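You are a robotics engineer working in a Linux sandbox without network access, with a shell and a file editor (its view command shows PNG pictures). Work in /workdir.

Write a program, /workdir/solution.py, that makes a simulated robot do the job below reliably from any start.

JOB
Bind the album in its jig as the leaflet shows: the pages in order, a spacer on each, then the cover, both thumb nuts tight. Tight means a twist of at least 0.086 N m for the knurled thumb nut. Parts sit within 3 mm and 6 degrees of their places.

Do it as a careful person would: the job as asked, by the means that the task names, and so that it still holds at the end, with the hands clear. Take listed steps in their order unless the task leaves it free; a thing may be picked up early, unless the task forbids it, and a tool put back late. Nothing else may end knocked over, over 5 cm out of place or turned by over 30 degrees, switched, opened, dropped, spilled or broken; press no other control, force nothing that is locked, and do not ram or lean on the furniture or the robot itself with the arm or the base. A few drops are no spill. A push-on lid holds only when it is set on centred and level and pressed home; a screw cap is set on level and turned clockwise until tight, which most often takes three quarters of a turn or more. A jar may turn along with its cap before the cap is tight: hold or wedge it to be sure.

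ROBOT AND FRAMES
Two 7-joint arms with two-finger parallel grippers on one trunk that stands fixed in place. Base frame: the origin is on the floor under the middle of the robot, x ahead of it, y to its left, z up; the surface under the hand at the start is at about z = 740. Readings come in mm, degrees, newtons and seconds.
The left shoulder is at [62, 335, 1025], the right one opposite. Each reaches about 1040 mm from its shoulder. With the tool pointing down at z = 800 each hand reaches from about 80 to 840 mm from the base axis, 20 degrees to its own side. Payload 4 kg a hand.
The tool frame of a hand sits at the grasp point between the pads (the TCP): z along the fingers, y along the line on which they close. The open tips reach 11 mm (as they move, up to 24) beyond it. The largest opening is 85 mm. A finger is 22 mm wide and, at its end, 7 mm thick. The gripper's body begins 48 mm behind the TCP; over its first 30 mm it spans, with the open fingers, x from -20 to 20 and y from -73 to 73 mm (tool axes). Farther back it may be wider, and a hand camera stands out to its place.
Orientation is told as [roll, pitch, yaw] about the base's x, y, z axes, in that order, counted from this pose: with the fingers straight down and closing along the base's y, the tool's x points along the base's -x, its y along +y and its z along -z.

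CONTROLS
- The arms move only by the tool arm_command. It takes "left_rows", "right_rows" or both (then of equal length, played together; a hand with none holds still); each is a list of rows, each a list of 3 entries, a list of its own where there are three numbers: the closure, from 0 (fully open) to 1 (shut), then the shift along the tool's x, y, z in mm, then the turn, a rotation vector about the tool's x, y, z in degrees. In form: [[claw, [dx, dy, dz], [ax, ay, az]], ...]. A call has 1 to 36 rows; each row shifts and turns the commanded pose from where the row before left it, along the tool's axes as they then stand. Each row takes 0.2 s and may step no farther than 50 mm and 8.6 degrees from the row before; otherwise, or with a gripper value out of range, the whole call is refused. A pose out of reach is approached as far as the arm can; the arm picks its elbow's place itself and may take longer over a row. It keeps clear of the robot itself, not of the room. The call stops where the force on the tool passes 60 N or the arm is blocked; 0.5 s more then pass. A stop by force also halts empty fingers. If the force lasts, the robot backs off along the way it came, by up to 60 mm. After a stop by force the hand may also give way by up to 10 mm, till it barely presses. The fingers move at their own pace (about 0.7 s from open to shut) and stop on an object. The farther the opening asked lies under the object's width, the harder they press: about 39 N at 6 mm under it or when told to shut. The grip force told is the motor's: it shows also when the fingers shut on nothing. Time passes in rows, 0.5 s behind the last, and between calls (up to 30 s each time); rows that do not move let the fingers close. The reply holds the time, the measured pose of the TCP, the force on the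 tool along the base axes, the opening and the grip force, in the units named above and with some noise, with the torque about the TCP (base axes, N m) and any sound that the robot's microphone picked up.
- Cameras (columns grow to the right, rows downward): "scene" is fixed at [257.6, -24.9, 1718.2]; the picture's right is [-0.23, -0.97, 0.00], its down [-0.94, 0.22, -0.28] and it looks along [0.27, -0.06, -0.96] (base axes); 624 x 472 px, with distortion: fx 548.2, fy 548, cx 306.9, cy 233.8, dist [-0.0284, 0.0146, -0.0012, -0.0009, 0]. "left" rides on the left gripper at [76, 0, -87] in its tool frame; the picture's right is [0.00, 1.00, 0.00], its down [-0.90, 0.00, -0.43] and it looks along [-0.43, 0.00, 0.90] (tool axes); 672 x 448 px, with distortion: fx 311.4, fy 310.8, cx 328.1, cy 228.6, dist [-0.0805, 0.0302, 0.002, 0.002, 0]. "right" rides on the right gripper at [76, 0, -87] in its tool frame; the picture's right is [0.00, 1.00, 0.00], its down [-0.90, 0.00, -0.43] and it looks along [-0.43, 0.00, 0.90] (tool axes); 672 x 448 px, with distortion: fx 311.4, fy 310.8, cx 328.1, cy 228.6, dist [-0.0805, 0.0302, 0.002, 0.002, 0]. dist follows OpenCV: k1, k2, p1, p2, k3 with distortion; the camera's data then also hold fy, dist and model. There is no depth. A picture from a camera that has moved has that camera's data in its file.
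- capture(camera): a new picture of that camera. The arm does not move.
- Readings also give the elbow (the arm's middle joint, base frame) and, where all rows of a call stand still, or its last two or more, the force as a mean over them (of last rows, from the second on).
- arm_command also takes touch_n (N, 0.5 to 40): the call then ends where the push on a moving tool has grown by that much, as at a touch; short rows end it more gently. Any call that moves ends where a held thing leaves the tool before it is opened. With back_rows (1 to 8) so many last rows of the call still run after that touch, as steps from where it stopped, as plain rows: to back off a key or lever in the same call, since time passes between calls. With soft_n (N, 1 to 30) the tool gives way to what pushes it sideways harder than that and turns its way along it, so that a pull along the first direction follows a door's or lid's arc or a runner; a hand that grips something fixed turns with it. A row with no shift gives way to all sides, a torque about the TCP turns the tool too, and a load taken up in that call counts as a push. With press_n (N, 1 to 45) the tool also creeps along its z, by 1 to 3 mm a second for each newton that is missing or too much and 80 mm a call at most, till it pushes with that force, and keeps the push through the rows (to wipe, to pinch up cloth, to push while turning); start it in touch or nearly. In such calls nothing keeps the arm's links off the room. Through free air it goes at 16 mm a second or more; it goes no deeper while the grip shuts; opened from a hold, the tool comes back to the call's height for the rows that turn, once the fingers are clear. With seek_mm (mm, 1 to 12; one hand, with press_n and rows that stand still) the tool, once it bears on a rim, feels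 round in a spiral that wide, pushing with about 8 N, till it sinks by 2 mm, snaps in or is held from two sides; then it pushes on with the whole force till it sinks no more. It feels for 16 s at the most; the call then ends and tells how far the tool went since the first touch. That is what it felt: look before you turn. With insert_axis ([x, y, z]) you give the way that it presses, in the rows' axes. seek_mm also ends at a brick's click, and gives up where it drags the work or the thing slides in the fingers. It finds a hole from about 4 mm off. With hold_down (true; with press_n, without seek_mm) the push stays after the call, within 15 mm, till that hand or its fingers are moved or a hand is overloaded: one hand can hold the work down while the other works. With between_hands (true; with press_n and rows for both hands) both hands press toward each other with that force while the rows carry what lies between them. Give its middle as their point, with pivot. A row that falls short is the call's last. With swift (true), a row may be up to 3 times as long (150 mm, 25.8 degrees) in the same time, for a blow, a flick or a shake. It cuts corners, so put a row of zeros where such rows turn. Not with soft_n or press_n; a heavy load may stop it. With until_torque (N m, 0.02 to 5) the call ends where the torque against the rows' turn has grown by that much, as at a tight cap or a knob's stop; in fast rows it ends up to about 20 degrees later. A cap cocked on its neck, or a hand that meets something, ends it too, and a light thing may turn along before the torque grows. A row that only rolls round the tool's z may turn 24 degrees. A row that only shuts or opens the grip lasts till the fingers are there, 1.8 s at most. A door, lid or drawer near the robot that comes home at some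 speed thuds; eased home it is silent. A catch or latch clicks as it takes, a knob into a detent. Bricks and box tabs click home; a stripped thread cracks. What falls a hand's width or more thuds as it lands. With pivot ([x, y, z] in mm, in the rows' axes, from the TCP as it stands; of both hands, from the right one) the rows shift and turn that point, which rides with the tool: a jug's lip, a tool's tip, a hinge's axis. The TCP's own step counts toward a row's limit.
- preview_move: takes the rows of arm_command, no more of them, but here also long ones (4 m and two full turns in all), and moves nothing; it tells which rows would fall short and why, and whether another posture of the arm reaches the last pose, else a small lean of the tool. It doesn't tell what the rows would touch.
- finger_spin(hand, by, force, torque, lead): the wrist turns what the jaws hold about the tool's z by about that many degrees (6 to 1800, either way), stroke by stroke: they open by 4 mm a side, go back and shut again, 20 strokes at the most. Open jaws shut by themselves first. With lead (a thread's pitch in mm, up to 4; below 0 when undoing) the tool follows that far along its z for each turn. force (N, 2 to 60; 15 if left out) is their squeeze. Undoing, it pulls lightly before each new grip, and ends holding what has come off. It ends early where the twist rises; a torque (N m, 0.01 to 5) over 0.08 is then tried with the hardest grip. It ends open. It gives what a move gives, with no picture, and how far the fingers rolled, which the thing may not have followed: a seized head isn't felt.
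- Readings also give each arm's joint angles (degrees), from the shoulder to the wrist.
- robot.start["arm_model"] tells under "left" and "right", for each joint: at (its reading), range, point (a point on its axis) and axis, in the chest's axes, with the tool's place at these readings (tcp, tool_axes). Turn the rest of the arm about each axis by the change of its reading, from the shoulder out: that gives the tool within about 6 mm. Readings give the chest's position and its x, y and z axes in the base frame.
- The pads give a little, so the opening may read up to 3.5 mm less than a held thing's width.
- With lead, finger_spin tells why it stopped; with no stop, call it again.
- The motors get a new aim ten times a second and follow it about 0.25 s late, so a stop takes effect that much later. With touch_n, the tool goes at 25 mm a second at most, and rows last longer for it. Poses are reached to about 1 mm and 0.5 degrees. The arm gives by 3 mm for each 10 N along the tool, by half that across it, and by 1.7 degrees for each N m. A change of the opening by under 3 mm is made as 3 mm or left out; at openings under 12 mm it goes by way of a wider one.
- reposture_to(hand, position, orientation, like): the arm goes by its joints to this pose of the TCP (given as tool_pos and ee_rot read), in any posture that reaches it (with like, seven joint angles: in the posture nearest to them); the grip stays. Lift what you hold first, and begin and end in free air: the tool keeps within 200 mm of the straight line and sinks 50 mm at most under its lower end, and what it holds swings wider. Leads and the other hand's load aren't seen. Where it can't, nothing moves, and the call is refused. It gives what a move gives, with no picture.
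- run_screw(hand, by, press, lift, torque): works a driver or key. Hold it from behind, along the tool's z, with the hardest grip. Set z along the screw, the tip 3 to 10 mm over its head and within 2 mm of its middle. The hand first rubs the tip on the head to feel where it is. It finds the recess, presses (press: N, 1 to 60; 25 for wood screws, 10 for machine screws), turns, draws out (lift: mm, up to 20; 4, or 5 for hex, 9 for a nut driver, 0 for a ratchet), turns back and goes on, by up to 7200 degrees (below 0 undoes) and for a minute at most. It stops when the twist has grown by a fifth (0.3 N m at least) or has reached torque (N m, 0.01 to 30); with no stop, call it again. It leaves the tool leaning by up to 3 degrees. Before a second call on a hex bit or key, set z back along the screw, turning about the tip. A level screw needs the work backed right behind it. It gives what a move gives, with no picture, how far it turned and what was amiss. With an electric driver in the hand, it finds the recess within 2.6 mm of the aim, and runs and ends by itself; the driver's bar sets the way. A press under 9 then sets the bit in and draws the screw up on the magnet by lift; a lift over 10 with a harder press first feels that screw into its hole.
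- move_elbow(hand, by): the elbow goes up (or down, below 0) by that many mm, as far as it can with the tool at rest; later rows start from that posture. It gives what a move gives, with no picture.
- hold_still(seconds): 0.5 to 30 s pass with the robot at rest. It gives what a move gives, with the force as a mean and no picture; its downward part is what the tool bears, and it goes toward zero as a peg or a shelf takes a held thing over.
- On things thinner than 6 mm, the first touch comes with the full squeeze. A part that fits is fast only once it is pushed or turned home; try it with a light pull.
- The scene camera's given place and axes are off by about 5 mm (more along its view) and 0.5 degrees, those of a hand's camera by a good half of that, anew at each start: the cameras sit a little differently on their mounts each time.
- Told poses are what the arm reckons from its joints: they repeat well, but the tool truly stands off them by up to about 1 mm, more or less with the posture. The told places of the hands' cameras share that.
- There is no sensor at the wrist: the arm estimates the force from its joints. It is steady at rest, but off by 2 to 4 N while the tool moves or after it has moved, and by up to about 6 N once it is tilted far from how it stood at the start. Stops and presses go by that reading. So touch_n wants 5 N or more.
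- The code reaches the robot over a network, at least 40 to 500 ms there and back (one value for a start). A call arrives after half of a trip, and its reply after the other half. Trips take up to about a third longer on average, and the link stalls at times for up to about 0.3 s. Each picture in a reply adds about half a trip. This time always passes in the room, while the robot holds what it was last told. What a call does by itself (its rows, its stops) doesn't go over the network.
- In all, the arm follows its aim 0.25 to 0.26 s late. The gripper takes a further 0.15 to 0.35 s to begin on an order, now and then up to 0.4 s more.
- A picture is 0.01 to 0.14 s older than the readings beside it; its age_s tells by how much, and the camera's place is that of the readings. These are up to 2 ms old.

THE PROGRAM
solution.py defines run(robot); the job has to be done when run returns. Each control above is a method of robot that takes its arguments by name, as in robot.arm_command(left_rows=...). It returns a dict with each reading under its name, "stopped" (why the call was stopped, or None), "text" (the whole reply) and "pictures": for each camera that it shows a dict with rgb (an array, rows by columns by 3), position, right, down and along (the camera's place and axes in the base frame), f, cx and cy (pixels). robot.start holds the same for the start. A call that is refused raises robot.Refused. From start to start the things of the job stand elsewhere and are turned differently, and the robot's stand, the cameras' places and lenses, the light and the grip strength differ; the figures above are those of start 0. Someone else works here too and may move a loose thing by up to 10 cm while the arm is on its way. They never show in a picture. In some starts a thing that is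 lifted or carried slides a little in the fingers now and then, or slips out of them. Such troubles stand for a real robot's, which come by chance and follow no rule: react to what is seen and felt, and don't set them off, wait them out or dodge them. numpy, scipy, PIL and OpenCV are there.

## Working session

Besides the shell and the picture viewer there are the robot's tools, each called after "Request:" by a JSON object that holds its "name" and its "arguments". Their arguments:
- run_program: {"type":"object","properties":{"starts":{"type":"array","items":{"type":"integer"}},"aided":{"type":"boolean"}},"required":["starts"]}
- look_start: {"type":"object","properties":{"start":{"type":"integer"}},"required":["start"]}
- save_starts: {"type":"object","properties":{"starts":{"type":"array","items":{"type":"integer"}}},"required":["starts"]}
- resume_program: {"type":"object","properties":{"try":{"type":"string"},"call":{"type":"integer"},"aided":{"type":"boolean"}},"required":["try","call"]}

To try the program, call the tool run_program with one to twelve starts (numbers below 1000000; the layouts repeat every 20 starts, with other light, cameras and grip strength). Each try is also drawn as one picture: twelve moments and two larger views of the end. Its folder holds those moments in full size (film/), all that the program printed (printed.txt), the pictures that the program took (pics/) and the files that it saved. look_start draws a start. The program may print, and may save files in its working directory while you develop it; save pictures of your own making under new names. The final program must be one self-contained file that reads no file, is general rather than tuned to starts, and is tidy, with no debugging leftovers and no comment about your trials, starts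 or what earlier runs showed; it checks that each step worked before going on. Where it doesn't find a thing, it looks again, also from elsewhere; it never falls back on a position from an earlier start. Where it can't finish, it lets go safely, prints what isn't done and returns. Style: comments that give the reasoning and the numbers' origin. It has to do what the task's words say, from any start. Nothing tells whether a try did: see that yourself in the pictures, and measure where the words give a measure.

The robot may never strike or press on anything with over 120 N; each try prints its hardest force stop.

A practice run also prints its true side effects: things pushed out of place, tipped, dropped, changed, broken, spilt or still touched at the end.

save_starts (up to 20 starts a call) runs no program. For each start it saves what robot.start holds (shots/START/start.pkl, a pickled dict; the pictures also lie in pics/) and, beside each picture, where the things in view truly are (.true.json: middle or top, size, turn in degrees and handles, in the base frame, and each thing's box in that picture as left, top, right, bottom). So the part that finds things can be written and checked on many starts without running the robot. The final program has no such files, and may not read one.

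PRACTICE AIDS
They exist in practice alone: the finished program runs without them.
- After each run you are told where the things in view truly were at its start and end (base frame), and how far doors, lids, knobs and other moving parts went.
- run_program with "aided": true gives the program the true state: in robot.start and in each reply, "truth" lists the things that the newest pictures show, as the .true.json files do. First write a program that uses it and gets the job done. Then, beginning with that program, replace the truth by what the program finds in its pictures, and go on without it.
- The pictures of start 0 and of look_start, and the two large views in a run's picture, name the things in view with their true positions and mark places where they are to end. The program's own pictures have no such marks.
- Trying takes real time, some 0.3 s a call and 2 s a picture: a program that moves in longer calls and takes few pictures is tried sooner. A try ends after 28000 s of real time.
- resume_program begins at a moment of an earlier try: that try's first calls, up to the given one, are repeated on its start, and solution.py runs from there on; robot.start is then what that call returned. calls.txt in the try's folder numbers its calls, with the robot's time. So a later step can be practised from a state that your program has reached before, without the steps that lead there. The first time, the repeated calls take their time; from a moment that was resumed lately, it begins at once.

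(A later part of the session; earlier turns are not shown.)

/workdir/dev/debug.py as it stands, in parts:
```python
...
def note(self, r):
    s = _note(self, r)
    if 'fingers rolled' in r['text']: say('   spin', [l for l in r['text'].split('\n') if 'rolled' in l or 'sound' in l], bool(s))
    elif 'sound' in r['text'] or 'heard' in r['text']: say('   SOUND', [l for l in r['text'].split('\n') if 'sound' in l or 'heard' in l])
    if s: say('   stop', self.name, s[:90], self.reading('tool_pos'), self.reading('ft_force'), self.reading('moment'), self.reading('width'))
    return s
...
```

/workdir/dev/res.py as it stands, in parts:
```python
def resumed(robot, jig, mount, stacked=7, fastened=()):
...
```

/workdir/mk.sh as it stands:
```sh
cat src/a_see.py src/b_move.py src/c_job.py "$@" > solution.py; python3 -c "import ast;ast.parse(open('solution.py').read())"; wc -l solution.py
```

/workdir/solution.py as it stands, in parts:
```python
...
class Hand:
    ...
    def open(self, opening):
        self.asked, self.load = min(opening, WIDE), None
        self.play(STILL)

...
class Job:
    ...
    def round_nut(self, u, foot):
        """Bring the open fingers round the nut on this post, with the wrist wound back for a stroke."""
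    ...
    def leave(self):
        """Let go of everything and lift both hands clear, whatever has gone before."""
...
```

Request:
{"name": "run_program", "arguments": {"starts": [200,201,202,203,204,205,206,207,208,209,210,211], "aided": false}}

```text
start 200: the program ran to its end; ended at 845 s after 349 calls; force stops 0; side effects: none; picture: runs/034_start200/film.png
truly, at the start (base frame, mm): pink album page middle [520.0, -302.0, 760.0], turned -88.0 degrees; spacer strip middle [520.0, 117.0, 759.0], turned -90.0 degrees; green album page middle [520.0, 191.0, 760.0], turned -92.0 degrees; spacer strip middle [520.0, 270.0, 759.0], turned -90.0 degrees; yellow album page middle [520.0, 44.0, 760.0], turned -89.0 degrees; spacer strip middle [520.0, -378.0, 759.0], turned -90.0 degrees; front cover middle [520.0, -205.0, 759.0], turned -91.0 degrees; knurled thumb nut middle [380.0, 63.0, 754.0], turned 29.0 degrees; knurled thumb nut middle [434.0, -274.0, 754.0], turned 7.0 degrees; back cover middle [520.0, -80.0, 771.0], turned -90.0 degrees; album project board middle [480.0, -80.0, 750.0], turned -90.0 degrees; album leaflet middle [822.0, -41.0, 873.0], turned -82.0 degrees
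truly, at the end (base frame, mm): pink album page middle [521.0, -83.0, 762.0], turned -90.0 degrees; spacer strip middle [520.0, -60.0, 763.0], turned -90.0 degrees; green album page middle [520.0, -84.0, 767.0], turned -89.0 degrees; yellow album page middle [521.0, -84.0, 772.0], turned -89.0 degrees; front cover middle [521.0, -80.0, 776.0], turned -89.0 degrees; knurled thumb nut middle [484.0, -61.0, 784.0], turned 131.0 degrees; knurled thumb nut middle [556.0, -61.0, 784.0], turned 122.0 degrees
The album is bound.

start 201: the program ran to its end; ended at 875 s after 364 calls; force stops 0; side effects: none; picture: runs/034_start201/film.png
truly, at the start (base frame, mm): pink album page middle [470.0, -302.0, 760.0], turned -88.0 degrees; spacer strip middle [470.0, 117.0, 759.0], turned -90.0 degrees; green album page middle [470.0, 191.0, 760.0], turned -92.0 degrees; spacer strip middle [470.0, 270.0, 759.0], turned -90.0 degrees; yellow album page middle [470.0, 44.0, 760.0], turned -89.0 degrees; spacer strip middle [470.0, -378.0, 759.0], turned -90.0 degrees; front cover middle [470.0, -205.0, 759.0], turned -91.0 degrees; knurled thumb nut middle [351.0, -121.0, 754.0], turned 127.0 degrees; knurled thumb nut middle [384.0, -345.0, 754.0], turned -26.0 degrees; back cover middle [470.0, -80.0, 771.0], turned -90.0 degrees; album project board middle [430.0, -80.0, 750.0], turned -90.0 degrees; album leaflet middle [732.0, -90.0, 873.0], turned -94.0 degrees
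truly, at the end (base frame, mm): pink album page middle [470.0, -84.0, 762.0], turned -90.0 degrees; spacer strip middle [470.0, -61.0, 763.0], turned -90.0 degrees; green album page middle [471.0, -84.0, 767.0], turned -89.0 degrees; yellow album page middle [471.0, -84.0, 772.0], turned -89.0 degrees; front cover middle [471.0, -79.0, 776.0], turned -88.0 degrees; knurled thumb nut middle [506.0, -60.0, 784.0], turned -121.0 degrees; knurled thumb nut middle [434.0, -61.0, 784.0], turned 79.0 degrees
The album is bound.

start 202: the program ran to its end; ended at 859 s after 411 calls; force stops 0; side effects: none; picture: runs/034_start202/film.png
truly, at the start (base frame, mm): pink album page middle [620.0, -352.0, 760.0], turned -88.0 degrees; spacer strip middle [620.0, 67.0, 759.0], turned -90.0 degrees; green album page middle [620.0, 141.0, 760.0], turned -92.0 degrees; spacer strip middle [620.0, 220.0, 759.0], turned -90.0 degrees; yellow album page middle [620.0, -6.0, 760.0], turned -89.0 degrees; spacer strip middle [620.0, -428.0, 759.0], turned -90.0 degrees; front cover middle [620.0, -255.0, 759.0], turned -91.0 degrees; knurled thumb nut middle [461.0, -55.0, 754.0], turned -172.0 degrees; knurled thumb nut middle [688.0, -479.0, 754.0], turned 35.0 degrees; back cover middle [620.0, -130.0, 771.0], turned -90.0 degrees; album project board middle [580.0, -130.0, 750.0], turned -90.0 degrees
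truly, at the end (base frame, mm): pink album page middle [622.0, -134.0, 762.0], turned -90.0 degrees; green album page middle [621.0, -133.0, 767.0], turned -90.0 degrees; spacer strip middle [621.0, -110.0, 773.0], turned -89.0 degrees; yellow album page middle [621.0, -133.0, 772.0], turned -90.0 degrees; front cover middle [621.0, -129.0, 776.0], turned -89.0 degrees; knurled thumb nut middle [585.0, -110.0, 784.0], turned -65.0 degrees; knurled thumb nut middle [657.0, -110.0, 784.0], turned 143.0 degrees
Trying again: the fingers do not hold it.
The album is bound.

start 203: the program ran to its end; ended at 816 s after 385 calls; force stops 0; side effects: none; picture: runs/034_start203/film.png
truly, at the start (base frame, mm): pink album page middle [520.0, -352.0, 760.0], turned -88.0 degrees; spacer strip middle [520.0, 67.0, 759.0], turned -90.0 degrees; green album page middle [520.0, 141.0, 760.0], turned -92.0 degrees; spacer strip middle [520.0, 220.0, 759.0], turned -90.0 degrees; yellow album page middle [520.0, -6.0, 760.0], turned -89.0 degrees; spacer strip middle [520.0, -428.0, 759.0], turned -90.0 degrees; front cover middle [520.0, -255.0, 759.0], turned -91.0 degrees; knurled thumb nut middle [435.0, -356.0, 754.0], turned -171.0 degrees; knurled thumb nut middle [400.0, -427.0, 754.0], turned 98.0 degrees; back cover middle [520.0, -130.0, 771.0], turned -90.0 degrees; album project board middle [480.0, -130.0, 750.0], turned -90.0 degrees; album leaflet middle [834.0, -123.0, 873.0], turned -77.0 degrees
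truly, at the end (base frame, mm): pink album page middle [521.0, -133.0, 762.0], turned -89.0 degrees; spacer strip middle [520.0, -110.0, 763.0], turned -89.0 degrees; green album page middle [522.0, -134.0, 767.0], turned -88.0 degrees; spacer strip middle [521.0, -111.0, 773.0], turned -89.0 degrees; yellow album page middle [522.0, -134.0, 772.0], turned -88.0 degrees; front cover middle [521.0, -131.0, 776.0], turned -90.0 degrees; knurled thumb nut middle [484.0, -111.0, 784.0], turned -58.0 degrees; knurled thumb nut middle [556.0, -111.0, 784.0], turned -151.0 degrees
The album is bound.

start 204: the program ran to its end; ended at 881 s after 376 calls; force stops 0; side effects: none; picture: runs/034_start204/film.png
truly, at the start (base frame, mm): pink album page middle [520.0, -352.0, 760.0], turned -88.0 degrees; spacer strip middle [520.0, 67.0, 759.0], turned -90.0 degrees; green album page middle [520.0, 141.0, 760.0], turned -92.0 degrees; spacer strip middle [520.0, 220.0, 759.0], turned -90.0 degrees; yellow album page middle [520.0, -6.0, 760.0], turned -89.0 degrees; spacer strip middle [520.0, -428.0, 759.0], turned -90.0 degrees; front cover middle [520.0, -255.0, 759.0], turned -91.0 degrees; knurled thumb nut middle [358.0, -245.0, 754.0], turned -23.0 degrees; knurled thumb nut middle [335.0, -360.0, 754.0], turned -172.0 degrees; album project board middle [480.0, -130.0, 750.0], turned -90.0 degrees; back cover middle [520.0, -130.0, 771.0], turned -90.0 degrees
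truly, at the end (base frame, mm): pink album page middle [521.0, -133.0, 762.0], turned -90.0 degrees; spacer strip middle [520.0, -111.0, 763.0], turned -89.0 degrees; green album page middle [521.0, -134.0, 767.0], turned -89.0 degrees; spacer strip middle [520.0, -111.0, 773.0], turned -88.0 degrees; yellow album page middle [522.0, -133.0, 772.0], turned -89.0 degrees; spacer strip middle [520.0, -111.0, 768.0], turned -89.0 degrees; front cover middle [522.0, -129.0, 776.0], turned -88.0 degrees; knurled thumb nut middle [557.0, -110.0, 784.0], turned 87.0 degrees; knurled thumb nut middle [485.0, -111.0, 784.0], turned -97.0 degrees
Trying again: the fingers do not hold it.
Trying again: the fingers do not hold it.
The album is bound.

start 205: the program ran to its end; ended at 925 s after 380 calls; force stops 0; side effects: none; picture: runs/034_start205/film.png
truly, at the start (base frame, mm): pink album page middle [670.0, -402.0, 760.0], turned -88.0 degrees; spacer strip middle [670.0, 17.0, 759.0], turned -90.0 degrees; green album page middle [670.0, 91.0, 760.0], turned -92.0 degrees; spacer strip middle [670.0, 170.0, 759.0], turned -90.0 degrees; yellow album page middle [670.0, -56.0, 760.0], turned -89.0 degrees; spacer strip middle [670.0, -478.0, 759.0], turned -90.0 degrees; front cover middle [670.0, -305.0, 759.0], turned -91.0 degrees; knurled thumb nut middle [530.0, -264.0, 754.0], turned 6.0 degrees; knurled thumb nut middle [552.0, -69.0, 754.0], turned 53.0 degrees; album project board middle [630.0, -180.0, 750.0], turned -90.0 degrees; back cover middle [670.0, -180.0, 771.0], turned -90.0 degrees
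truly, at the end (base frame, mm): pink album page middle [671.0, -183.0, 762.0], turned -90.0 degrees; green album page middle [672.0, -183.0, 767.0], turned -89.0 degrees; spacer strip middle [671.0, -161.0, 773.0], turned -89.0 degrees; yellow album page middle [672.0, -183.0, 772.0], turned -89.0 degrees; front cover middle [672.0, -179.0, 776.0], turned -89.0 degrees; knurled thumb nut middle [707.0, -160.0, 784.0], turned 118.0 degrees; knurled thumb nut middle [635.0, -161.0, 784.0], turned 164.0 degrees
The album is bound.

start 206: the program ran to its end; ended at 845 s after 382 calls; force stops 0; side effects: none; picture: runs/034_start206/film.png
truly, at the start (base frame, mm): pink album page middle [670.0, -302.0, 760.0], turned -88.0 degrees; spacer strip middle [670.0, 117.0, 759.0], turned -90.0 degrees; green album page middle [670.0, 191.0, 760.0], turned -92.0 degrees; spacer strip middle [670.0, 270.0, 759.0], turned -90.0 degrees; yellow album page middle [670.0, 44.0, 760.0], turned -89.0 degrees; spacer strip middle [670.0, -378.0, 759.0], turned -90.0 degrees; front cover middle [670.0, -205.0, 759.0], turned -91.0 degrees; knurled thumb nut middle [583.0, 78.0, 754.0], turned -156.0 degrees; knurled thumb nut middle [501.0, -237.0, 754.0], turned -41.0 degrees; album project board middle [630.0, -80.0, 750.0], turned -90.0 degrees; back cover middle [670.0, -80.0, 771.0], turned -90.0 degrees; album leaflet middle [930.0, 15.0, 873.0], turned -95.0 degrees
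truly, at the end (base frame, mm): pink album page middle [670.0, -83.0, 762.0], turned -90.0 degrees; green album page middle [671.0, -84.0, 767.0], turned -90.0 degrees; spacer strip middle [671.0, -62.0, 773.0], turned -90.0 degrees; yellow album page middle [671.0, -84.0, 772.0], turned -89.0 degrees; front cover middle [671.0, -81.0, 776.0], turned -90.0 degrees; knurled thumb nut middle [635.0, -61.0, 784.0], turned -51.0 degrees; knurled thumb nut middle [707.0, -61.0, 784.0], turned 72.0 degrees
The album is bound.

start 207: the program ran to its end; ended at 886 s after 419 calls; force stops 0; side effects: none; picture: runs/034_start207/film.png
truly, at the start (base frame, mm): pink album page middle [520.0, -352.0, 760.0], turned -88.0 degrees; spacer strip middle [520.0, 67.0, 759.0], turned -90.0 degrees; green album page middle [520.0, 141.0, 760.0], turned -92.0 degrees; spacer strip middle [520.0, 220.0, 759.0], turned -90.0 degrees; yellow album page middle [520.0, -6.0, 760.0], turned -89.0 degrees; spacer strip middle [520.0, -428.0, 759.0], turned -90.0 degrees; front cover middle [520.0, -255.0, 759.0], turned -91.0 degrees; knurled thumb nut middle [396.0, -187.0, 754.0], turned 61.0 degrees; knurled thumb nut middle [330.0, -267.0, 754.0], turned -122.0 degrees; album project board middle [480.0, -130.0, 750.0], turned -90.0 degrees; back cover middle [520.0, -130.0, 771.0], turned -90.0 degrees; album leaflet middle [818.0, -237.0, 873.0], turned -90.0 degrees
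truly, at the end (base frame, mm): pink album page middle [522.0, -133.0, 762.0], turned -90.0 degrees; spacer strip middle [521.0, -111.0, 763.0], turned -90.0 degrees; green album page middle [522.0, -133.0, 767.0], turned -89.0 degrees; yellow album page middle [521.0, -133.0, 772.0], turned -89.0 degrees; front cover middle [521.0, -130.0, 776.0], turned -89.0 degrees; knurled thumb nut middle [557.0, -110.0, 784.0], turned 168.0 degrees; knurled thumb nut middle [485.0, -110.0, 784.0], turned -8.0 degrees
Trying again: the fingers do not hold it.
The album is bound.

start 208: the program ran to its end; ended at 950 s after 408 calls; force stops 0; side effects: none; picture: runs/034_start208/film.png
truly, at the start (base frame, mm): pink album page middle [670.0, -302.0, 760.0], turned -88.0 degrees; spacer strip middle [670.0, 117.0, 759.0], turned -90.0 degrees; green album page middle [670.0, 191.0, 760.0], turned -92.0 degrees; spacer strip middle [670.0, 270.0, 759.0], turned -90.0 degrees; yellow album page middle [670.0, 44.0, 760.0], turned -89.0 degrees; spacer strip middle [670.0, -378.0, 759.0], turned -90.0 degrees; front cover middle [670.0, -205.0, 759.0], turned -91.0 degrees; knurled thumb nut middle [546.0, -144.0, 754.0], turned -8.0 degrees; knurled thumb nut middle [517.0, -42.0, 754.0], turned -128.0 degrees; album project board middle [630.0, -80.0, 750.0], turned -90.0 degrees; back cover middle [670.0, -80.0, 771.0], turned -90.0 degrees
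truly, at the end (base frame, mm): pink album page middle [671.0, -84.0, 762.0], turned -90.0 degrees; green album page middle [672.0, -84.0, 767.0], turned -89.0 degrees; spacer strip middle [670.0, -61.0, 773.0], turned -89.0 degrees; yellow album page middle [672.0, -84.0, 772.0], turned -88.0 degrees; front cover middle [671.0, -80.0, 776.0], turned -89.0 degrees; knurled thumb nut middle [707.0, -61.0, 784.0], turned 100.0 degrees; knurled thumb nut middle [635.0, -61.0, 784.0], turned -54.0 degrees
Trying again: the fingers do not hold it.
Trying again: the fingers do not hold it.
The album is bound.

start 209: the program ran to its end; ended at 1193 s after 490 calls; force stops 0; side effects: none; picture: runs/034_start209/film.png
truly, at the start (base frame, mm): pink album page middle [520.0, -352.0, 760.0], turned -88.0 degrees; spacer strip middle [520.0, 67.0, 759.0], turned -90.0 degrees; green album page middle [520.0, 141.0, 760.0], turned -92.0 degrees; spacer strip middle [520.0, 220.0, 759.0], turned -90.0 degrees; yellow album page middle [520.0, -6.0, 760.0], turned -89.0 degrees; spacer strip middle [520.0, -428.0, 759.0], turned -90.0 degrees; front cover middle [520.0, -255.0, 759.0], turned -91.0 degrees; knurled thumb nut middle [407.0, -436.0, 754.0], turned -164.0 degrees; knurled thumb nut middle [306.0, -225.0, 749.0], turned -86.0 degrees; back cover middle [520.0, -130.0, 771.0], turned -90.0 degrees; album project board middle [480.0, -130.0, 750.0], turned -90.0 degrees; album leaflet middle [789.0, -112.0, 873.0], turned -84.0 degrees
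truly, at the end (base frame, mm): pink album page middle [521.0, -133.0, 762.0], turned -90.0 degrees; spacer strip middle [522.0, -111.0, 763.0], turned -90.0 degrees; green album page middle [522.0, -134.0, 767.0], turned -90.0 degrees; yellow album page middle [522.0, -133.0, 772.0], turned -89.0 degrees; front cover middle [522.0, -129.0, 776.0], turned -89.0 degrees; knurled thumb nut middle [485.0, -110.0, 784.0], turned -57.0 degrees; knurled thumb nut middle [557.0, -110.0, 784.0], turned 91.0 degrees
The album is bound.

start 210: the program ran to its end; ended at 782 s after 351 calls; force stops 0; side effects: none; picture: runs/034_start210/film.png
truly, at the start (base frame, mm): pink album page middle [520.0, -302.0, 760.0], turned -88.0 degrees; spacer strip middle [520.0, 117.0, 759.0], turned -90.0 degrees; green album page middle [520.0, 191.0, 760.0], turned -92.0 degrees; spacer strip middle [520.0, 270.0, 759.0], turned -90.0 degrees; yellow album page middle [520.0, 44.0, 760.0], turned -89.0 degrees; spacer strip middle [520.0, -378.0, 759.0], turned -90.0 degrees; front cover middle [520.0, -205.0, 759.0], turned -91.0 degrees; knurled thumb nut middle [344.0, -96.0, 754.0], turned -141.0 degrees; knurled thumb nut middle [414.0, -8.0, 754.0], turned 83.0 degrees; back cover middle [520.0, -80.0, 771.0], turned -90.0 degrees; album project board middle [480.0, -80.0, 750.0], turned -90.0 degrees; album leaflet middle [803.0, -82.0, 873.0], turned -91.0 degrees
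truly, at the end (base frame, mm): pink album page middle [520.0, -83.0, 762.0], turned -89.0 degrees; green album page middle [521.0, -84.0, 767.0], turned -89.0 degrees; spacer strip middle [521.0, -61.0, 773.0], turned -89.0 degrees; yellow album page middle [521.0, -84.0, 772.0], turned -89.0 degrees; spacer strip middle [520.0, -60.0, 768.0], turned -90.0 degrees; front cover middle [521.0, -81.0, 776.0], turned -89.0 degrees; knurled thumb nut middle [556.0, -61.0, 784.0], turned -30.0 degrees; knurled thumb nut middle [484.0, -61.0, 784.0], turned -168.0 degrees
Trying again: the fingers do not hold it.
The album is bound.

start 211: the program ran to its end; ended at 1173 s after 519 calls; force stops 0; side effects: none; picture: runs/034_start211/film.png
truly, at the start (base frame, mm): pink album page middle [520.0, -402.0, 760.0], turned -88.0 degrees; spacer strip middle [520.0, 17.0, 759.0], turned -90.0 degrees; green album page middle [520.0, 91.0, 760.0], turned -92.0 degrees; spacer strip middle [520.0, 170.0, 759.0], turned -90.0 degrees; yellow album page middle [520.0, -56.0, 760.0], turned -89.0 degrees; spacer strip middle [520.0, -478.0, 759.0], turned -90.0 degrees; front cover middle [520.0, -305.0, 759.0], turned -91.0 degrees; knurled thumb nut middle [373.0, -47.0, 754.0], turned 152.0 degrees; knurled thumb nut middle [324.0, -408.0, 754.0], turned -24.0 degrees; album project board middle [480.0, -180.0, 750.0], turned -90.0 degrees; back cover middle [520.0, -180.0, 771.0], turned -90.0 degrees
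truly, at the end (base frame, mm): pink album page middle [520.0, -184.0, 762.0], turned -90.0 degrees; spacer strip middle [520.0, -161.0, 763.0], turned -90.0 degrees; green album page middle [520.0, -184.0, 767.0], turned -90.0 degrees; spacer strip middle [520.0, -161.0, 773.0], turned -89.0 degrees; yellow album page middle [521.0, -184.0, 772.0], turned -89.0 degrees; spacer strip middle [520.0, -161.0, 768.0], turned -90.0 degrees; front cover middle [521.0, -180.0, 776.0], turned -89.0 degrees; knurled thumb nut middle [484.0, -161.0, 784.0], turned 37.0 degrees; knurled thumb nut middle [556.0, -161.0, 784.0], turned 85.0 degrees
Trying again: the nut does not go onto the post.
The album is bound.
```

```bash
cd /workdir; for r in 209 211; do echo == $r; awk '/stack \(cover\) -> True/{f=1} f' runs/034_start$r/trace.txt | grep -v "^   look\|^   fit\|^   blob" | sed 's/stopped in row [0-9]* (right hand): the force on the tool changed by as much as was asked; the//' | cut -c1-200 | head -75; done
```

```text
== 209
504 stack (cover) -> True
513 inspect_nut ([ 309.53 -228.27  754.09    0.      0.      0.  ]) -> ([ 306.79 -224.15  749.54  125.96    2.86 -125.96])
530 pick_nut  -> 0 ['load', '[  5.39   0.    16.14   0.08 -89.8    0.08]']
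543 lay_down  -> None
543 fasten  -> False
562 inspect_nut ([ 385.97 -213.98  766.26  107.41  107.54  -33.87]) -> ([ 387.38 -222.32  753.99  180.      0.      0.  ])
575 pick_nut  -> -15 ['load', '[ 1.47  0.   22.11 12.08 11.94 89.33]']
587 lay_down  -> None
587 fasten  -> False
592 inspect_nut ([ 386.5  -211.49  759.16 -109.9     0.1    -0.2 ]) -> ([ 387.85 -214.72  752.35   66.67   70.92  -66.67])
608 pick_nut  -> 0 ['load', '[ -0.56   0.    19.55  -0.11 -90.1   -0.26]']
619 lay_down  -> None
619 fasten  -> False
626 inspect_nut ([ 387.04 -214.68  758.86  107.11  107.25  -33.52]) -> ([ 388.77 -222.08  756.25    0.      0.      0.  ])
640 pick_nut  -> 0 ['load', '[ -0.13   0.    19.35 179.9   -0.47   0.47]']
   stop right   [521.7, -110.0, 805.0] [0.6, -0.4, -0.3] [0.25, 0.19, -0.04] 17.1
649 gauge_nut  -> None ['load', '[  -1.1     0.     20.47  -46.54 -173.74    0.44]']
   stop right   [556.4, -110.1, 810.0] [1.0, 2.4, 0.7] [-0.26, 0.13, 0.08] 17.1
660 set_nut_on_post  -> None ['load', '[  -1.1     0.     20.47  -46.54 -173.74    0.44]']
802 run_down (36.00 782.94) -> None
   spin ['fingers rolled: 180.0'] False
   spin ['fingers rolled: 180.0'] False
   spin ['fingers rolled: 12.0'] True
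   stop right the twist at the wrist rose to the torque asked for [557.0, -111.7, 805.8] [0.9, 0.2, -2.0] [0.1, 0.11, -0.09] 26.2
862 tighten (36.00) -> True
   stop right  [557.7, -110.6, 813.8] [0.8, -0.5, -0.1] [0.07, 0.22, 0.04] 0.0
872 feel_height ([ 557.33 -110.19  786.15] 798.14 790.14) -> 789.76
872 fasten  -> True
874 inspect_part (album [ 521.34 -110.22  778.14    0.01   -0.03    0.05] True) -> ([ 522.05 -110.13  777.08   -0.26    0.01    1.06])
874 seat_album  -> True
882 inspect_nut ([ 409.53 -438.27  754.09    0.      0.      0.  ]) -> ([ 408.09 -435.74  755.29    0.      0.      0.  ])
896 pick_nut  -> 0 ['load', '[ -0.07   0.    19.81 179.9    0.47  -0.16]']
   stop right   [521.8, -110.4, 805.2] [1.0, -1.0, 0.5] [0.37, 0.2, 0.04] 17.5
904 gauge_nut  -> None ['load', '[  -1.67    0.     20.88  -46.23 -173.9    -0.48]']
   stop right   [483.6, -109.7, 809.7] [1.8, -1.4, -0.4] [0.29, 0.32, 0.12] 17.5
911 set_nut_on_post  -> None ['load', '[  -1.67    0.     20.88  -46.23 -173.9    -0.48]']
1053 run_down (-36.00 782.94) -> None
   spin ['fingers rolled: 180.0'] False
   spin ['fingers rolled: 180.0'] False
   spin ['fingers rolled: 55.0'] True
   stop right the twist at the wrist rose to the torque asked for [485.0, -111.0, 806.0] [1.2, 0.1, -0.4] [0.1, 0.06, -0.05] 27.4
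1114 tighten (-36.00) -> True
   stop right  [484.9, -110.7, 814.0] [0.6, -0.4, 0.1] [0.11, 0.14, 0.0] 0.0
1124 feel_height ([ 485.33 -110.26  786.12] 798.14 790.14) -> 789.91
1124 fasten  -> True
1126 inspect_part (album [ 521.34 -110.22  778.14    0.01   -0.03    0.05] True) -> ([ 522.37 -110.07  776.87   -0.43   -0.06    1.03])
1126 seat_album  -> True
   spin ['fingers rolled: 2.0'] True
   stop right the twist at the wrist rose to the torque asked for [557.0, -110.7, 806.4] [0.5, -0.8, -0.5] [0.23, -0.03, -0.02] 28.1
1149 tighten (36.00) -> True
1154 inspect_part (album [ 521.34 -110.22  778.14    0.01   -0.03    0.05] True) -> ([ 522.04 -110.33  776.98   -0.53   -0.04    1.14])
1154 seat_album  -> True
   spin ['fingers rolled: 2.0'] True
   stop right the twist at the wrist rose to the torque asked for [485.5, -110.4, 805.7] [1.6, 0.1, -0.1] [0.15, 0.26, -0.03] 27.4
1178 tighten (-36.00) -> True
1183 inspect_part (album [ 521.34 -110.22  778.14    0.01   -0.03    0.05] True) -> ([ 522.42 -110.01  777.05   -0.57   -0.03    0.9 ])
1183 seat_album  -> True
1193 leave  -> None
real s 1574.2620940208435
== 211
340 stack (cover) -> True
346 inspect_nut ([ 322.65 -408.84  754.19    0.      0.      0.  ]) -> ([ 323.83 -408.77  755.93    0.      0.      0.  ])
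358 pick_nut  -> 0 ['load', '[   0.36    0.     19.37 -179.8    -0.31    0.16]']
   stop right   [519.7, -161.2, 805.5] [1.3, 0.6, 1.2] [0.0, 0.11, -0.13] 17.2
367 gauge_nut  -> None ['load', '[  -0.18    0.     21.23  -46.63 -173.85   -0.31]']
   stop right   [555.3, -159.9, 813.6] [-0.1, -1.0, 1.5] [0.03, -0.04, -0.27] 17.2
   stop right   [519.3, -160.6, 805.4] [-0.3, -0.2, 1.2] [0.11, -0.17, -0.1] 17.2
382 gauge_nut  -> None ['load', '[ -0.1    0.    21.14  46.54 173.78  -0.33]']
   stop right   [556.8, -160.7, 810.5] [-0.9, -0.6, 1.5] [0.17, -0.21, -0.12] 17.2
392 set_nut_on_post  -> None ['load', '[ -0.1    0.    21.14  46.54 173.78  -0.33]']
526 run_down (36.00 783.04) -> None
   spin ['fingers rolled: 180.0'] False
   spin ['fingers rolled: 180.0'] False
   spin ['fingers rolled: 180.0'] False
   spin ['fingers rolled: 60.0'] True
   stop right the twist at the wrist rose to the torque asked for [556.7, -161.0, 805.4] [-0.3, -0.4, -0.2] [0.09, -0.13, -0.17] 27.7
611 tighten (36.00) -> True
   stop right   [555.5, -160.2, 814.4] [0.0, -0.3, 2.1] [0.12, -0.29, -0.22] 0.0
620 feel_height ([ 555.55 -160.41  786.28] 798.24 790.24) -> 790.34
620 fasten  -> True
621 inspect_part (album [ 519.57 -160.59  778.24    0.     -0.05    0.29] True) -> ([ 519.89 -160.26  777.55    0.47   -0.09    0.86])
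621 seat_album  -> True
626 inspect_nut ([372.7  -46.85 754.21   0.     0.     0.  ]) -> ([372.27 -45.79 756.41   0.     0.     0.  ])
637 pick_nut  -> 0 ['load', '[ -0.27   0.    19.78 179.7   -0.16   0.16]']
   stop right   [519.8, -159.7, 806.0] [-0.3, -1.2, 1.4] [0.25, 0.11, -0.19] 17.2
645 gauge_nut  -> None ['load', '[ -0.92   0.    21.95  46.29 173.81  -0.12]']
   stop right   [482.9, -159.6, 814.0] [-0.3, -0.4, 1.5] [0.33, -0.2, -0.13] 17.2
   stop right   [518.7, -160.3, 806.1] [-0.4, -0.4, 2.0] [0.15, -0.2, -0.01] 17.2
660 gauge_nut  -> None ['load', '[ -0.79   0.    21.8   46.18 173.66   0.43]']
   stop right   [483.3, -160.3, 813.9] [0.3, -1.0, 1.7] [0.2, -0.07, -0.07] 17.2
   stop right   [518.9, -159.3, 806.0] [-0.6, -0.4, 0.9] [0.2, -0.15, 0.13] 17.2
676 gauge_nut  -> None ['load', '[ -0.97   0.    21.91  46.73 173.75  -0.13]']
   stop right   [483.6, -160.7, 814.0] [0.5, -1.2, 1.3] [0.35, 0.02, -0.19] 17.2
   stop right   [518.7, -160.7, 806.0] [-0.5, -0.2, 1.1] [0.09, -0.2, -0.1] 17.2
690 gauge_nut  -> None ['load', '[ -0.89   0.    21.73  46.54 173.84   0.08]']
   stop right   [481.7, -160.2, 813.5] [0.2, 0.3, 0.8] [0.02, -0.11, -0.16] 17.2
   stop right   [518.3, -159.9, 805.8] [0.5, 0.5, 2.1] [0.04, -0.04, -0.16] 17.2
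703 gauge_nut  -> None ['load', '[ -0.89   0.    21.58  46.53 173.81   0.07]']
   stop right   [483.2, -158.6, 813.4] [-0.5, -1.4, 1.1] [0.24, -0.07, -0.14] 17.2
   stop right   [519.2, -160.4, 805.8] [0.0, -1.0, 1.1] [0.26, -0.12, -0.04] 17.2
719 gauge_nut  -> None ['load', '[ -0.93   0.    21.52  46.53 173.84   0.06]']
   stop right   [482.8, -161.3, 813.5] [-0.1, -0.1, 1.2] [0.01, -0.13, -0.06] 17.2
725 set_nut_on_post RAISED the nut does not go onto the post
725 fasten RAISED the nut does not go onto the post
   stop right   [384.8, -161.2, 775.5] [0.5, 0.6, 1.4] [-0.02, -0.13, -0.08] 17.2
736 lay_down  -> None
741 inspect_nut ([ 385.58 -161.65  753.98    0.      0.06   -0.03]) -> ([ 383.57 -162.    755.47    0.      0.      0.  ])
753 pick_nut  -> 0 ['load', '[  0.8    0.    19.23 180.    -0.16  -0.16]']
   stop right   [520.3, -160.7, 805.8] [-0.8, -0.2, 1.7] [0.02, -0.29, -0.13] 17.9
761 gauge_nut  -> None ['load', '[  -0.17    0.     21.42  -46.11 -173.87    0.33]']
   stop right   [483.5, -160.7, 812.9] [-0.1, -0.7, 0.1] [0.24, -0.15, -0.2] 17.9
   stop right   [519.7, -160.8, 803.9] [-0.3, 0.3, -0.1] [-0.16, -0.35, -0.1] 17.2
776 gauge_nut  -> None ['load', '[  -0.22    0.     19.84  -46.3  -173.83    0.05]']
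   stop right   [483.5, -160.9, 811.7] [-0.6, -1.1, 1.3] [0.33, -0.11, -0.17] 17.2
   stop right   [519.4, -160.2, 803.6] [-0.8, -0.7, 1.2] [0.33, -0.39, -0.2] 17.2
792 gauge_nut  -> None ['load', '[  -0.1     0.     19.64  -46.1  -173.88   -0.01]']
   stop right   [485.1, -160.9, 808.6] [-0.5, -0.8, 0.4] [0.12, -0.22, -0.04] 17.2
802 set_nut_on_post  -> None ['load', '[  -0.1     0.     19.64  -46.1  -173.88   -0.01]']
937 run_down (-36.00 783.04) -> None
   spin ['fingers rolled: 180.0'] False
   spin ['fingers rolled: 180.0'] False
   spin ['fingers rolled: 55.0'] True
   stop right the twist at the wrist rose to the torque asked for [484.0, -160.0, 805.9] [-0.8, -0.2, 1.0] [0.1, -0.32, -0.07] 26.5
994 tighten (-36.00) -> True
   stop right  [484.1, -161.1, 814.2] [-0.4, 0.4, 1.0] [0.1, -0.17, -0.1] 0.0
1003 feel_height ([ 483.55 -160.77  786.21] 798.24 790.24) -> 790.11
1003 fasten  -> True
1004 inspect_part (album [ 519.57 -160.59  778.24    0.     -0.05    0.29] True) -> ([ 519.33 -160.38  777.45    0.1    -0.21    1.97])
1004 seat_album  -> True
   spin ['fingers rolled: 77.0'] True
   stop right the twist at the wrist rose to the torque asked for [556.7, -160.2, 805.2] [0.5, -0.2, -0.1] [0.28, -0.06, -0.2] 27.7
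1031 tighten (36.00) -> True
1035 inspect_part (album [ 519.57 -160.59  778.24    0.     -0.05    0.29] True) -> ([ 520.17 -160.18  777.6     0.12   -0.18    0.92])
1035 seat_album  -> True
   spin ['fingers rolled: 180.0'] False
```

View /workdir/runs/034_start211/film.png

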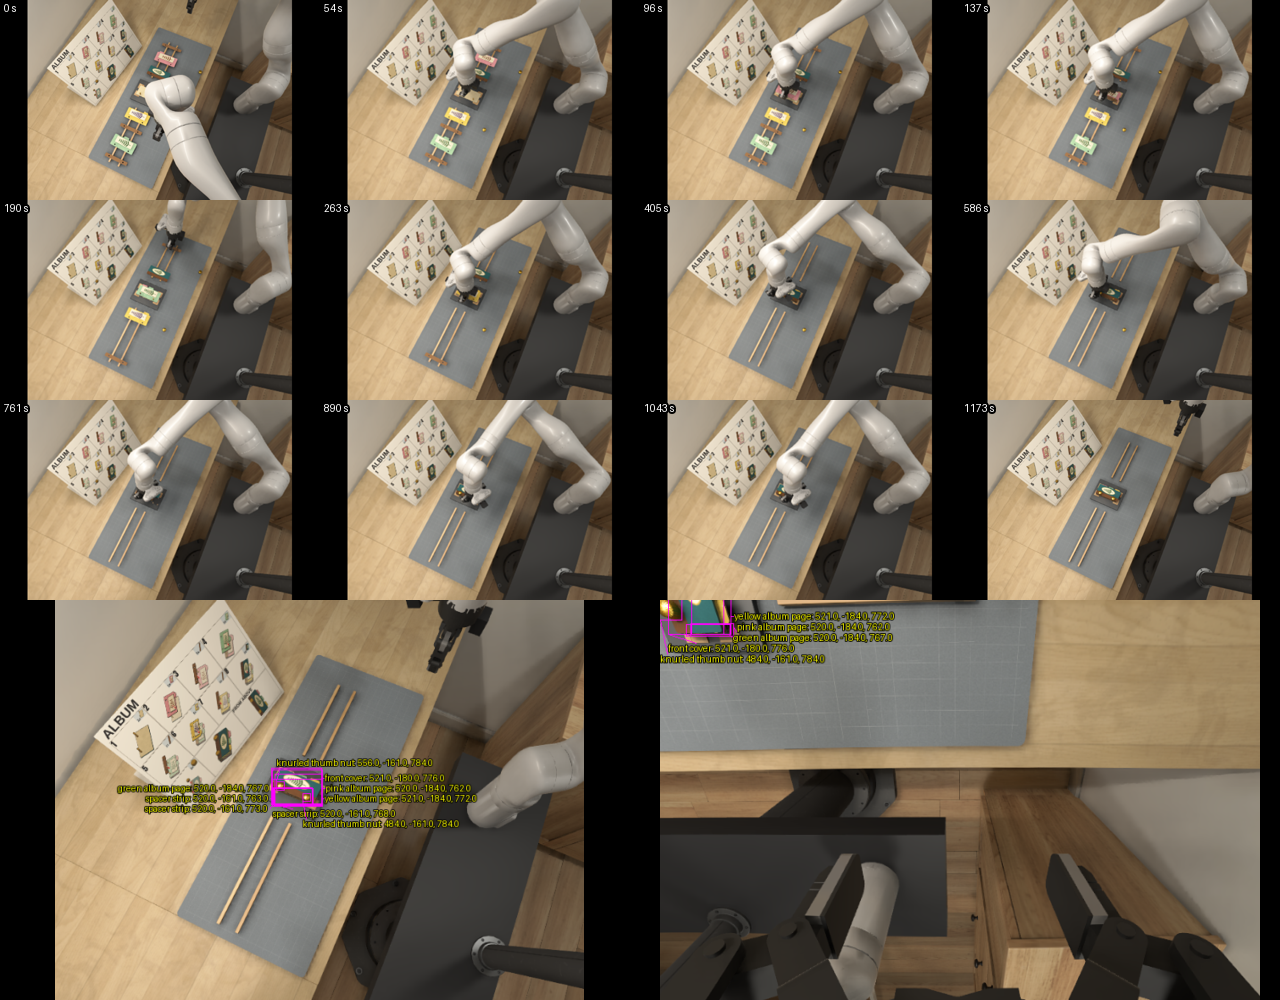

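```bash
cd /workdir && tail -12 runs/034_start211/trace.txt | cut -c1-200; for d in runs/033_* runs/034_*; do echo -n "${d#runs/} "; grep "spin\|tighten" $d/trace.txt | sed -e "s/.*rolled: \([-0-9]*\)\..*True/\1!/" -e "s/.*rolled: \([-0-9]*\)\..*False/\1/" -e "s/.*tighten.*/|/" | tr '\n' ' '; grep "twist at the wrist" $d/trace.txt | sed 's/.*, \(.*\)\] [0-9.]*$/\1/' | tr '\n' ' '; echo; done
```

```text
   spin ['fingers rolled: 180.0'] False
   spin ['fingers rolled: 180.0'] False
   spin ['fingers rolled: 180.0'] False
   spin ['fingers rolled: 2.0'] True
   stop right the twist at the wrist rose to the torque asked for [483.5, -159.0, 805.8] [-0.6, -0.2, -0.2] [0.27, -0.33, -0.28] 26.9
1160 tighten (-36.00) -> True
   look 56 right [2, 34, -27, 108, 35, 35, -51]
   fit album [ 519.54 -160.56  777.41   -0.05   -0.43    0.93] 0.84
1164 inspect_part (album [ 519.57 -160.59  778.24    0.     -0.05    0.29] True) -> ([ 519.54 -160.56  777.41   -0.05   -0.43    0.93])
1164 seat_album  -> True
1173 leave  -> None
real s 1744.2789385318756
033_start115 180 109! | 180 180 180 11! | 15! | 2! | 0.0 0.06 0.01 -0.1 
033_start117 48! | 180 102! | 12! | 18! | -0.16 -0.13 -0.03 -0.09 
033_start118 180 127! | 180 180 180 17! | 11! | 22! | 0.15 0.02 0.15 0.31 
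033_start119 133! | 180 180 180 71! | 1! | 2! | 0.11 0.08 0.05 0.0 
033_start120 180 156! | 180 180 27! | 2! | 2! | -0.02 -0.01 0.11 -0.04 
033_start121 156! | 180 180 55! | 22! | 2! | -0.09 0.06 -0.09 -0.02 
033_start122 180 180 2! | 180 180 38! | 2! | 2! | -0.1 -0.03 0.02 -0.03 
033_start123 156! | 180 180 38! | 2! | 2! | -0.15 0.03 0.2 -0.02 
033_start124 180 109! | 180 96! | 2! | 2! | 0.03 0.06 -0.08 -0.08 
033_start125 156! | 180 180 180 44! | 2! | 12! | 0.04 0.06 0.05 -0.09 
033_start126 180 2! | 180 180 28! | 22! | 2! | -0.07 -0.19 -0.11 -0.11 
033_start129 44! | 180 109! | 2! | 2! | -0.06 -0.13 -0.13 0.02 
034_start200 180 88! | 180 102! | 2! | 2! | -0.03 0.2 0.24 0.07 
034_start201 180 151! | 180 161! | 12! | 2! | -0.09 0.16 0.01 -0.03 
034_start202 180 102! | 180 95! | 2! | 11! | -0.08 -0.09 -0.18 -0.16 
034_start203 180 180 38! | 180 180 38! | 2! | 2! | 0.01 -0.16 -0.02 -0.02 
034_start204 180 109! | 180 102! | 2! | 2! | 0.07 0.02 0.06 0.03 
034_start205 180 180 38! | 180 180 37! | 2! | 2! | 0.21 -0.08 0.11 0.18 
034_start206 180 180 38! | 180 180 27! | 2! | 2! | 0.07 0.21 0.12 0.24 
034_start207 180 133! | 180 180 28! | 2! | 2! | 0.03 0.17 0.12 0.05 
034_start208 180 180 2! | 180 180 28! | 2! | 2! | -0.07 0.0 0.03 0.08 
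034_start209 180 180 12! | 180 180 55! | 2! | 2! | -0.09 -0.05 -0.02 -0.03 
034_start210 180 109! | 180 102! | 18! | 22! | -0.03 -0.11 -0.05 -0.24 
034_start211 180 180 180 60! | 180 180 55! | 77! | 180 180 180 180 180 2! | -0.17 -0.07 -0.2 -0.28 
```

```bash
cd /workdir && grep -n "finger_spin" runs/034_start211/calls.txt | cut -c1-200; sed -n '/^4[3-7][0-9]/p' runs/034_start211/calls.txt | cut -c1-140 | head -50; cat dev/res.py; cat dev/e20.py; grep calib runs/034_start211/trace.txt
```

```text
274:274 542.9 s finger_spin
278:278 558.1 s finger_spin
283:283 586.4 s finger_spin
288:288 608.0 s finger_spin
460:460 953.2 s finger_spin
465:465 969.8 s finger_spin
469:469 990.9 s finger_spin
480:480 1028.1 s finger_spin
488:488 1056.3 s finger_spin
493:493 1076.1 s finger_spin
498:498 1094.5 s finger_spin
503:503 1113.7 s finger_spin
507:507 1139.3 s finger_spin
511:511 1156.9 s finger_spin
430 861.4 s arm_command
431 863.4 s arm_command
432 867.8 s arm_command
433 869.1 s arm_command
434 870.4 s arm_command
435 872.1 s arm_command
436 879.6 s arm_command
437 881.5 s arm_command
438 885.8 s arm_command
439 887.1 s arm_command
440 888.4 s arm_command
441 890.1 s arm_command
442 897.5 s arm_command
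443 899.4 s arm_command
444 903.8 s arm_command
445 905.1 s arm_command
446 906.4 s arm_command
447 908.1 s arm_command
448 915.4 s arm_command
449 917.3 s arm_command
450 921.3 s arm_command
451 923.0 s arm_command
452 924.3 s arm_command
453 926.2 s arm_command
454 933.6 s arm_command
455 935.5 s arm_command
456 936.6 s arm_command
457 940.8 s arm_command
458 942.5 s arm_command
459 943.8 s arm_command
460 953.2 s finger_spin
461 954.3 s arm_command
462 957.7 s arm_command
463 959.0 s arm_command
464 960.3 s arm_command
465 969.8 s finger_spin
466 970.9 s arm_command
467 974.1 s arm_command
468 975.4 s arm_command
469 990.9 s finger_spin
470 992.0 s arm_command
471 993.5 s arm_command
472 997.5 s arm_command
473 998.8 s arm_command
474 1001.5 s arm_command
475 1003.0 s arm_command
476 1004.5 s arm_command
477 1004.7 s capture
478 1010.3 s arm_command
479 1012.0 s arm_command


def resumed(robot, jig, mount, stacked=7, fastened=()):
    R = dict(robot.start); R.update(robot.capture(camera='right')); R['pictures'].update(robot.capture(camera='left')['pictures'])
    class Rb:
        start = R
        def __getattr__(s, n): return getattr(robot, n)
    job = Job(Rb())
    job.jig = level(jig[:3], jig[3]); job.stacked = list(LEAFLET_ORDER[:stacked]); job.fastened = list(fastened)
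    job.right.mount[:] = mount
    for h in (job.left, job.right): h.astray = False; h.asked = h.reading('width')
    return job
def _run(robot):
    job = resumed(robot, (519.88, -161.44, 759.66, .02), [1.58, -0.64, 0.27, 0.05, 0.1, 0], 7, [36.0])
    job.insist(job.seat_album)
    print([(t['name'], t['centre'], t['yaw'], t.get('tilt')) for t in robot.capture(camera='right')['truth'] if 'cover' in t['name']])
    job.insist(job.fasten, -36.0); job.insist(job.seat_album)
    for u in (36.0, -36.0): job.insist(job.tighten, u); job.insist(job.seat_album)
    job.leave()
   calib [ 519.58 -160.6   759.99    0.     -0.03    0.29] 0.92 [-0.71 -2.69 -3.87  0.1  -0.06 -0.  ]
   calib [ 519.57 -160.59  760.24    0.     -0.05    0.29] 0.92 [-0.71 -2.6  -4.08  0.09 -0.06 -0.  ]
   calib [ 519.57 -160.59  760.24    0.     -0.05    0.29] 0.73 [-0.21  0.71  4.9  -0.06 -0.09 -0.08]
64 calibrate_left  -> True
```

```bash
cd /workdir && cp solution.py dev/sol_034.py && cat > dev/e30.py <<'E'
def nuts(robot):
    T = robot.capture(camera='right')['truth']
    return [(t['centre'], t['yaw']) for t in T if 'nut' in t['name'] or 'cover' in t['name']]
def _run(robot):
    job = resumed(robot, (519.57, -160.59, 760.24, .29), [-0.71, -2.6, -4.08, 0.09, -0.06, 0], 7, [36.0, -36.0])
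    hand = job.right
    print('before', nuts(robot))
    for k, (force, torque) in enumerate([(18, .17)] * 5 + [(30, .17)] * 2):
        job.round_nut(-36., job.stack_top)
        r = robot.finger_spin(hand='right', by=180, force=force, torque=torque, lead=3); hand.note(r)
        print(force, [l for l in r['text'].split('\n') if 'rolled' in l or 'sound' in l or 'stopped' in l or 'why' in l], r['right_moment'], r['right_width'], nuts(robot))
        if k == 0: print(r['text'])
        hand.open(28)
    job.leave()
E
sh mk.sh dev/debug.py dev/res.py dev/e30.py
```

```text
1458 solution.py
```

Request:
{"name": "resume_program", "arguments": {"try": "034_start211", "call": 487, "aided": true}}

```text
start 211: the program ran to its end; ended at 1190 s after 41 calls; force stops 0; side effects: none; picture: runs/035_start211/film.png
truly, at the start (base frame, mm): pink album page middle [520.0, -402.0, 760.0], turned -88.0 degrees; spacer strip middle [520.0, 17.0, 759.0], turned -90.0 degrees; green album page middle [520.0, 91.0, 760.0], turned -92.0 degrees; spacer strip middle [520.0, 170.0, 759.0], turned -90.0 degrees; yellow album page middle [520.0, -56.0, 760.0], turned -89.0 degrees; spacer strip middle [520.0, -478.0, 759.0], turned -90.0 degrees; front cover middle [520.0, -305.0, 759.0], turned -91.0 degrees; knurled thumb nut middle [373.0, -47.0, 754.0], turned 152.0 degrees; knurled thumb nut middle [324.0, -408.0, 754.0], turned -24.0 degrees; album project board middle [480.0, -180.0, 750.0], turned -90.0 degrees; back cover middle [520.0, -180.0, 771.0], turned -90.0 degrees
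truly, at the end (base frame, mm): pink album page middle [520.0, -184.0, 762.0], turned -90.0 degrees; spacer strip middle [520.0, -161.0, 763.0], turned -90.0 degrees; green album page middle [520.0, -184.0, 767.0], turned -89.0 degrees; yellow album page middle [521.0, -184.0, 772.0], turned -89.0 degrees; spacer strip middle [520.0, -161.0, 768.0], turned -89.0 degrees; front cover middle [521.0, -180.0, 776.0], turned -89.0 degrees; knurled thumb nut middle [484.0, -161.0, 784.0], turned 37.0 degrees; knurled thumb nut middle [556.0, -161.0, 784.0], turned 85.0 degrees
before [([521.0, -180.0, 776.0], -89.0), ([484.0, -160.0, 784.0], 48.0), ([556.0, -161.0, 784.0], 85.0), ([520.0, -180.0, 771.0], -90.0)]
18 ['fingers rolled: 167.0', 'stopped: the twist at the wrist rose to the torque asked for'] [0.2, -0.25, -0.13] 27.7 [([521.0, -180.0, 776.0], -89.0), ([484.0, -160.0, 784.0], 42.0), ([556.0, -161.0, 784.0], 85.0), ([520.0, -180.0, 771.0], -90.0)]
t: 1066.1
left_tool_pos: [330.3, 480.1, 1049.9]
left_ee_rot: [0.1, -0.3, -179.8]
left_ft_force: [-2.5, -2.6, -0.1]
left_mean force: [-2.52, -2.62, -0.04]
left_moment: [0.31, -0.41, -0.03]
left_width: 85.0
left_grip_force: 0.1
left_joint angles: [-25.9, 1.1, 3.5, 104.8, 0.0, 74.5, 29.1]
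left_elbow: [64.8, 338.9, 1445.0]
right_tool_pos: [484.1, -159.7, 805.3]
right_ee_rot: [0.1, 0.1, 152.1]
right_ft_force: [-0.4, -0.8, -0.3]
right_mean force: [-0.42, -0.73, -0.31]
right_moment: [0.2, -0.25, -0.13]
right_width: 27.7
right_grip_force: 0.0
right_joint angles: [7.7, 40.1, -21.6, 102.3, 21.2, 41.7, -68.5]
right_elbow: [327.9, -300.0, 1348.1]
chest position: [0.0, -0.0, 1024.9]
chest axes: [[1.0, 0.0, 0.0], [0.0, 1.0, 0.0], [0.0, 0.0, 1.0]]
fingers rolled: 167.0
strokes: 3
stopped: the twist at the wrist rose to the torque asked for
18 ['fingers rolled: 180.0'] [0.01, -0.2, -0.06] 27.7 [([520.0, -180.0, 776.0], -90.0), ([484.0, -161.0, 784.0], 41.0), ([556.0, -161.0, 784.0], 85.0), ([520.0, -180.0, 771.0], -91.0)]
18 ['fingers rolled: 180.0'] [0.37, -0.26, -0.13] 27.7 [([521.0, -180.0, 776.0], -89.0), ([484.0, -161.0, 784.0], 40.0), ([556.0, -161.0, 784.0], 85.0), ([520.0, -180.0, 771.0], -90.0)]
18 ['fingers rolled: 180.0'] [0.07, -0.34, -0.06] 27.7 [([521.0, -180.0, 776.0], -90.0), ([484.0, -161.0, 784.0], 38.0), ([556.0, -161.0, 784.0], 85.0), ([520.0, -180.0, 771.0], -91.0)]
18 ['fingers rolled: 180.0'] [0.35, -0.11, -0.13] 26.5 [([521.0, -180.0, 776.0], -89.0), ([485.0, -161.0, 784.0], 37.0), ([557.0, -161.0, 784.0], 85.0), ([520.0, -180.0, 771.0], -91.0)]
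30 ['fingers rolled: 2.0', 'stopped: the twist at the wrist rose to the torque asked for'] [0.12, -0.28, -0.19] 26.9 [([520.0, -180.0, 776.0], -89.0), ([484.0, -161.0, 784.0], 37.0), ([556.0, -161.0, 784.0], 85.0), ([520.0, -180.0, 771.0], -90.0)]
30 ['fingers rolled: 2.0', 'stopped: the twist at the wrist rose to the torque asked for'] [0.02, -0.39, -0.3] 26.9 [([521.0, -180.0, 776.0], -89.0), ([484.0, -161.0, 784.0], 37.0), ([556.0, -161.0, 784.0], 85.0), ([520.0, -180.0, 771.0], -90.0)]
```

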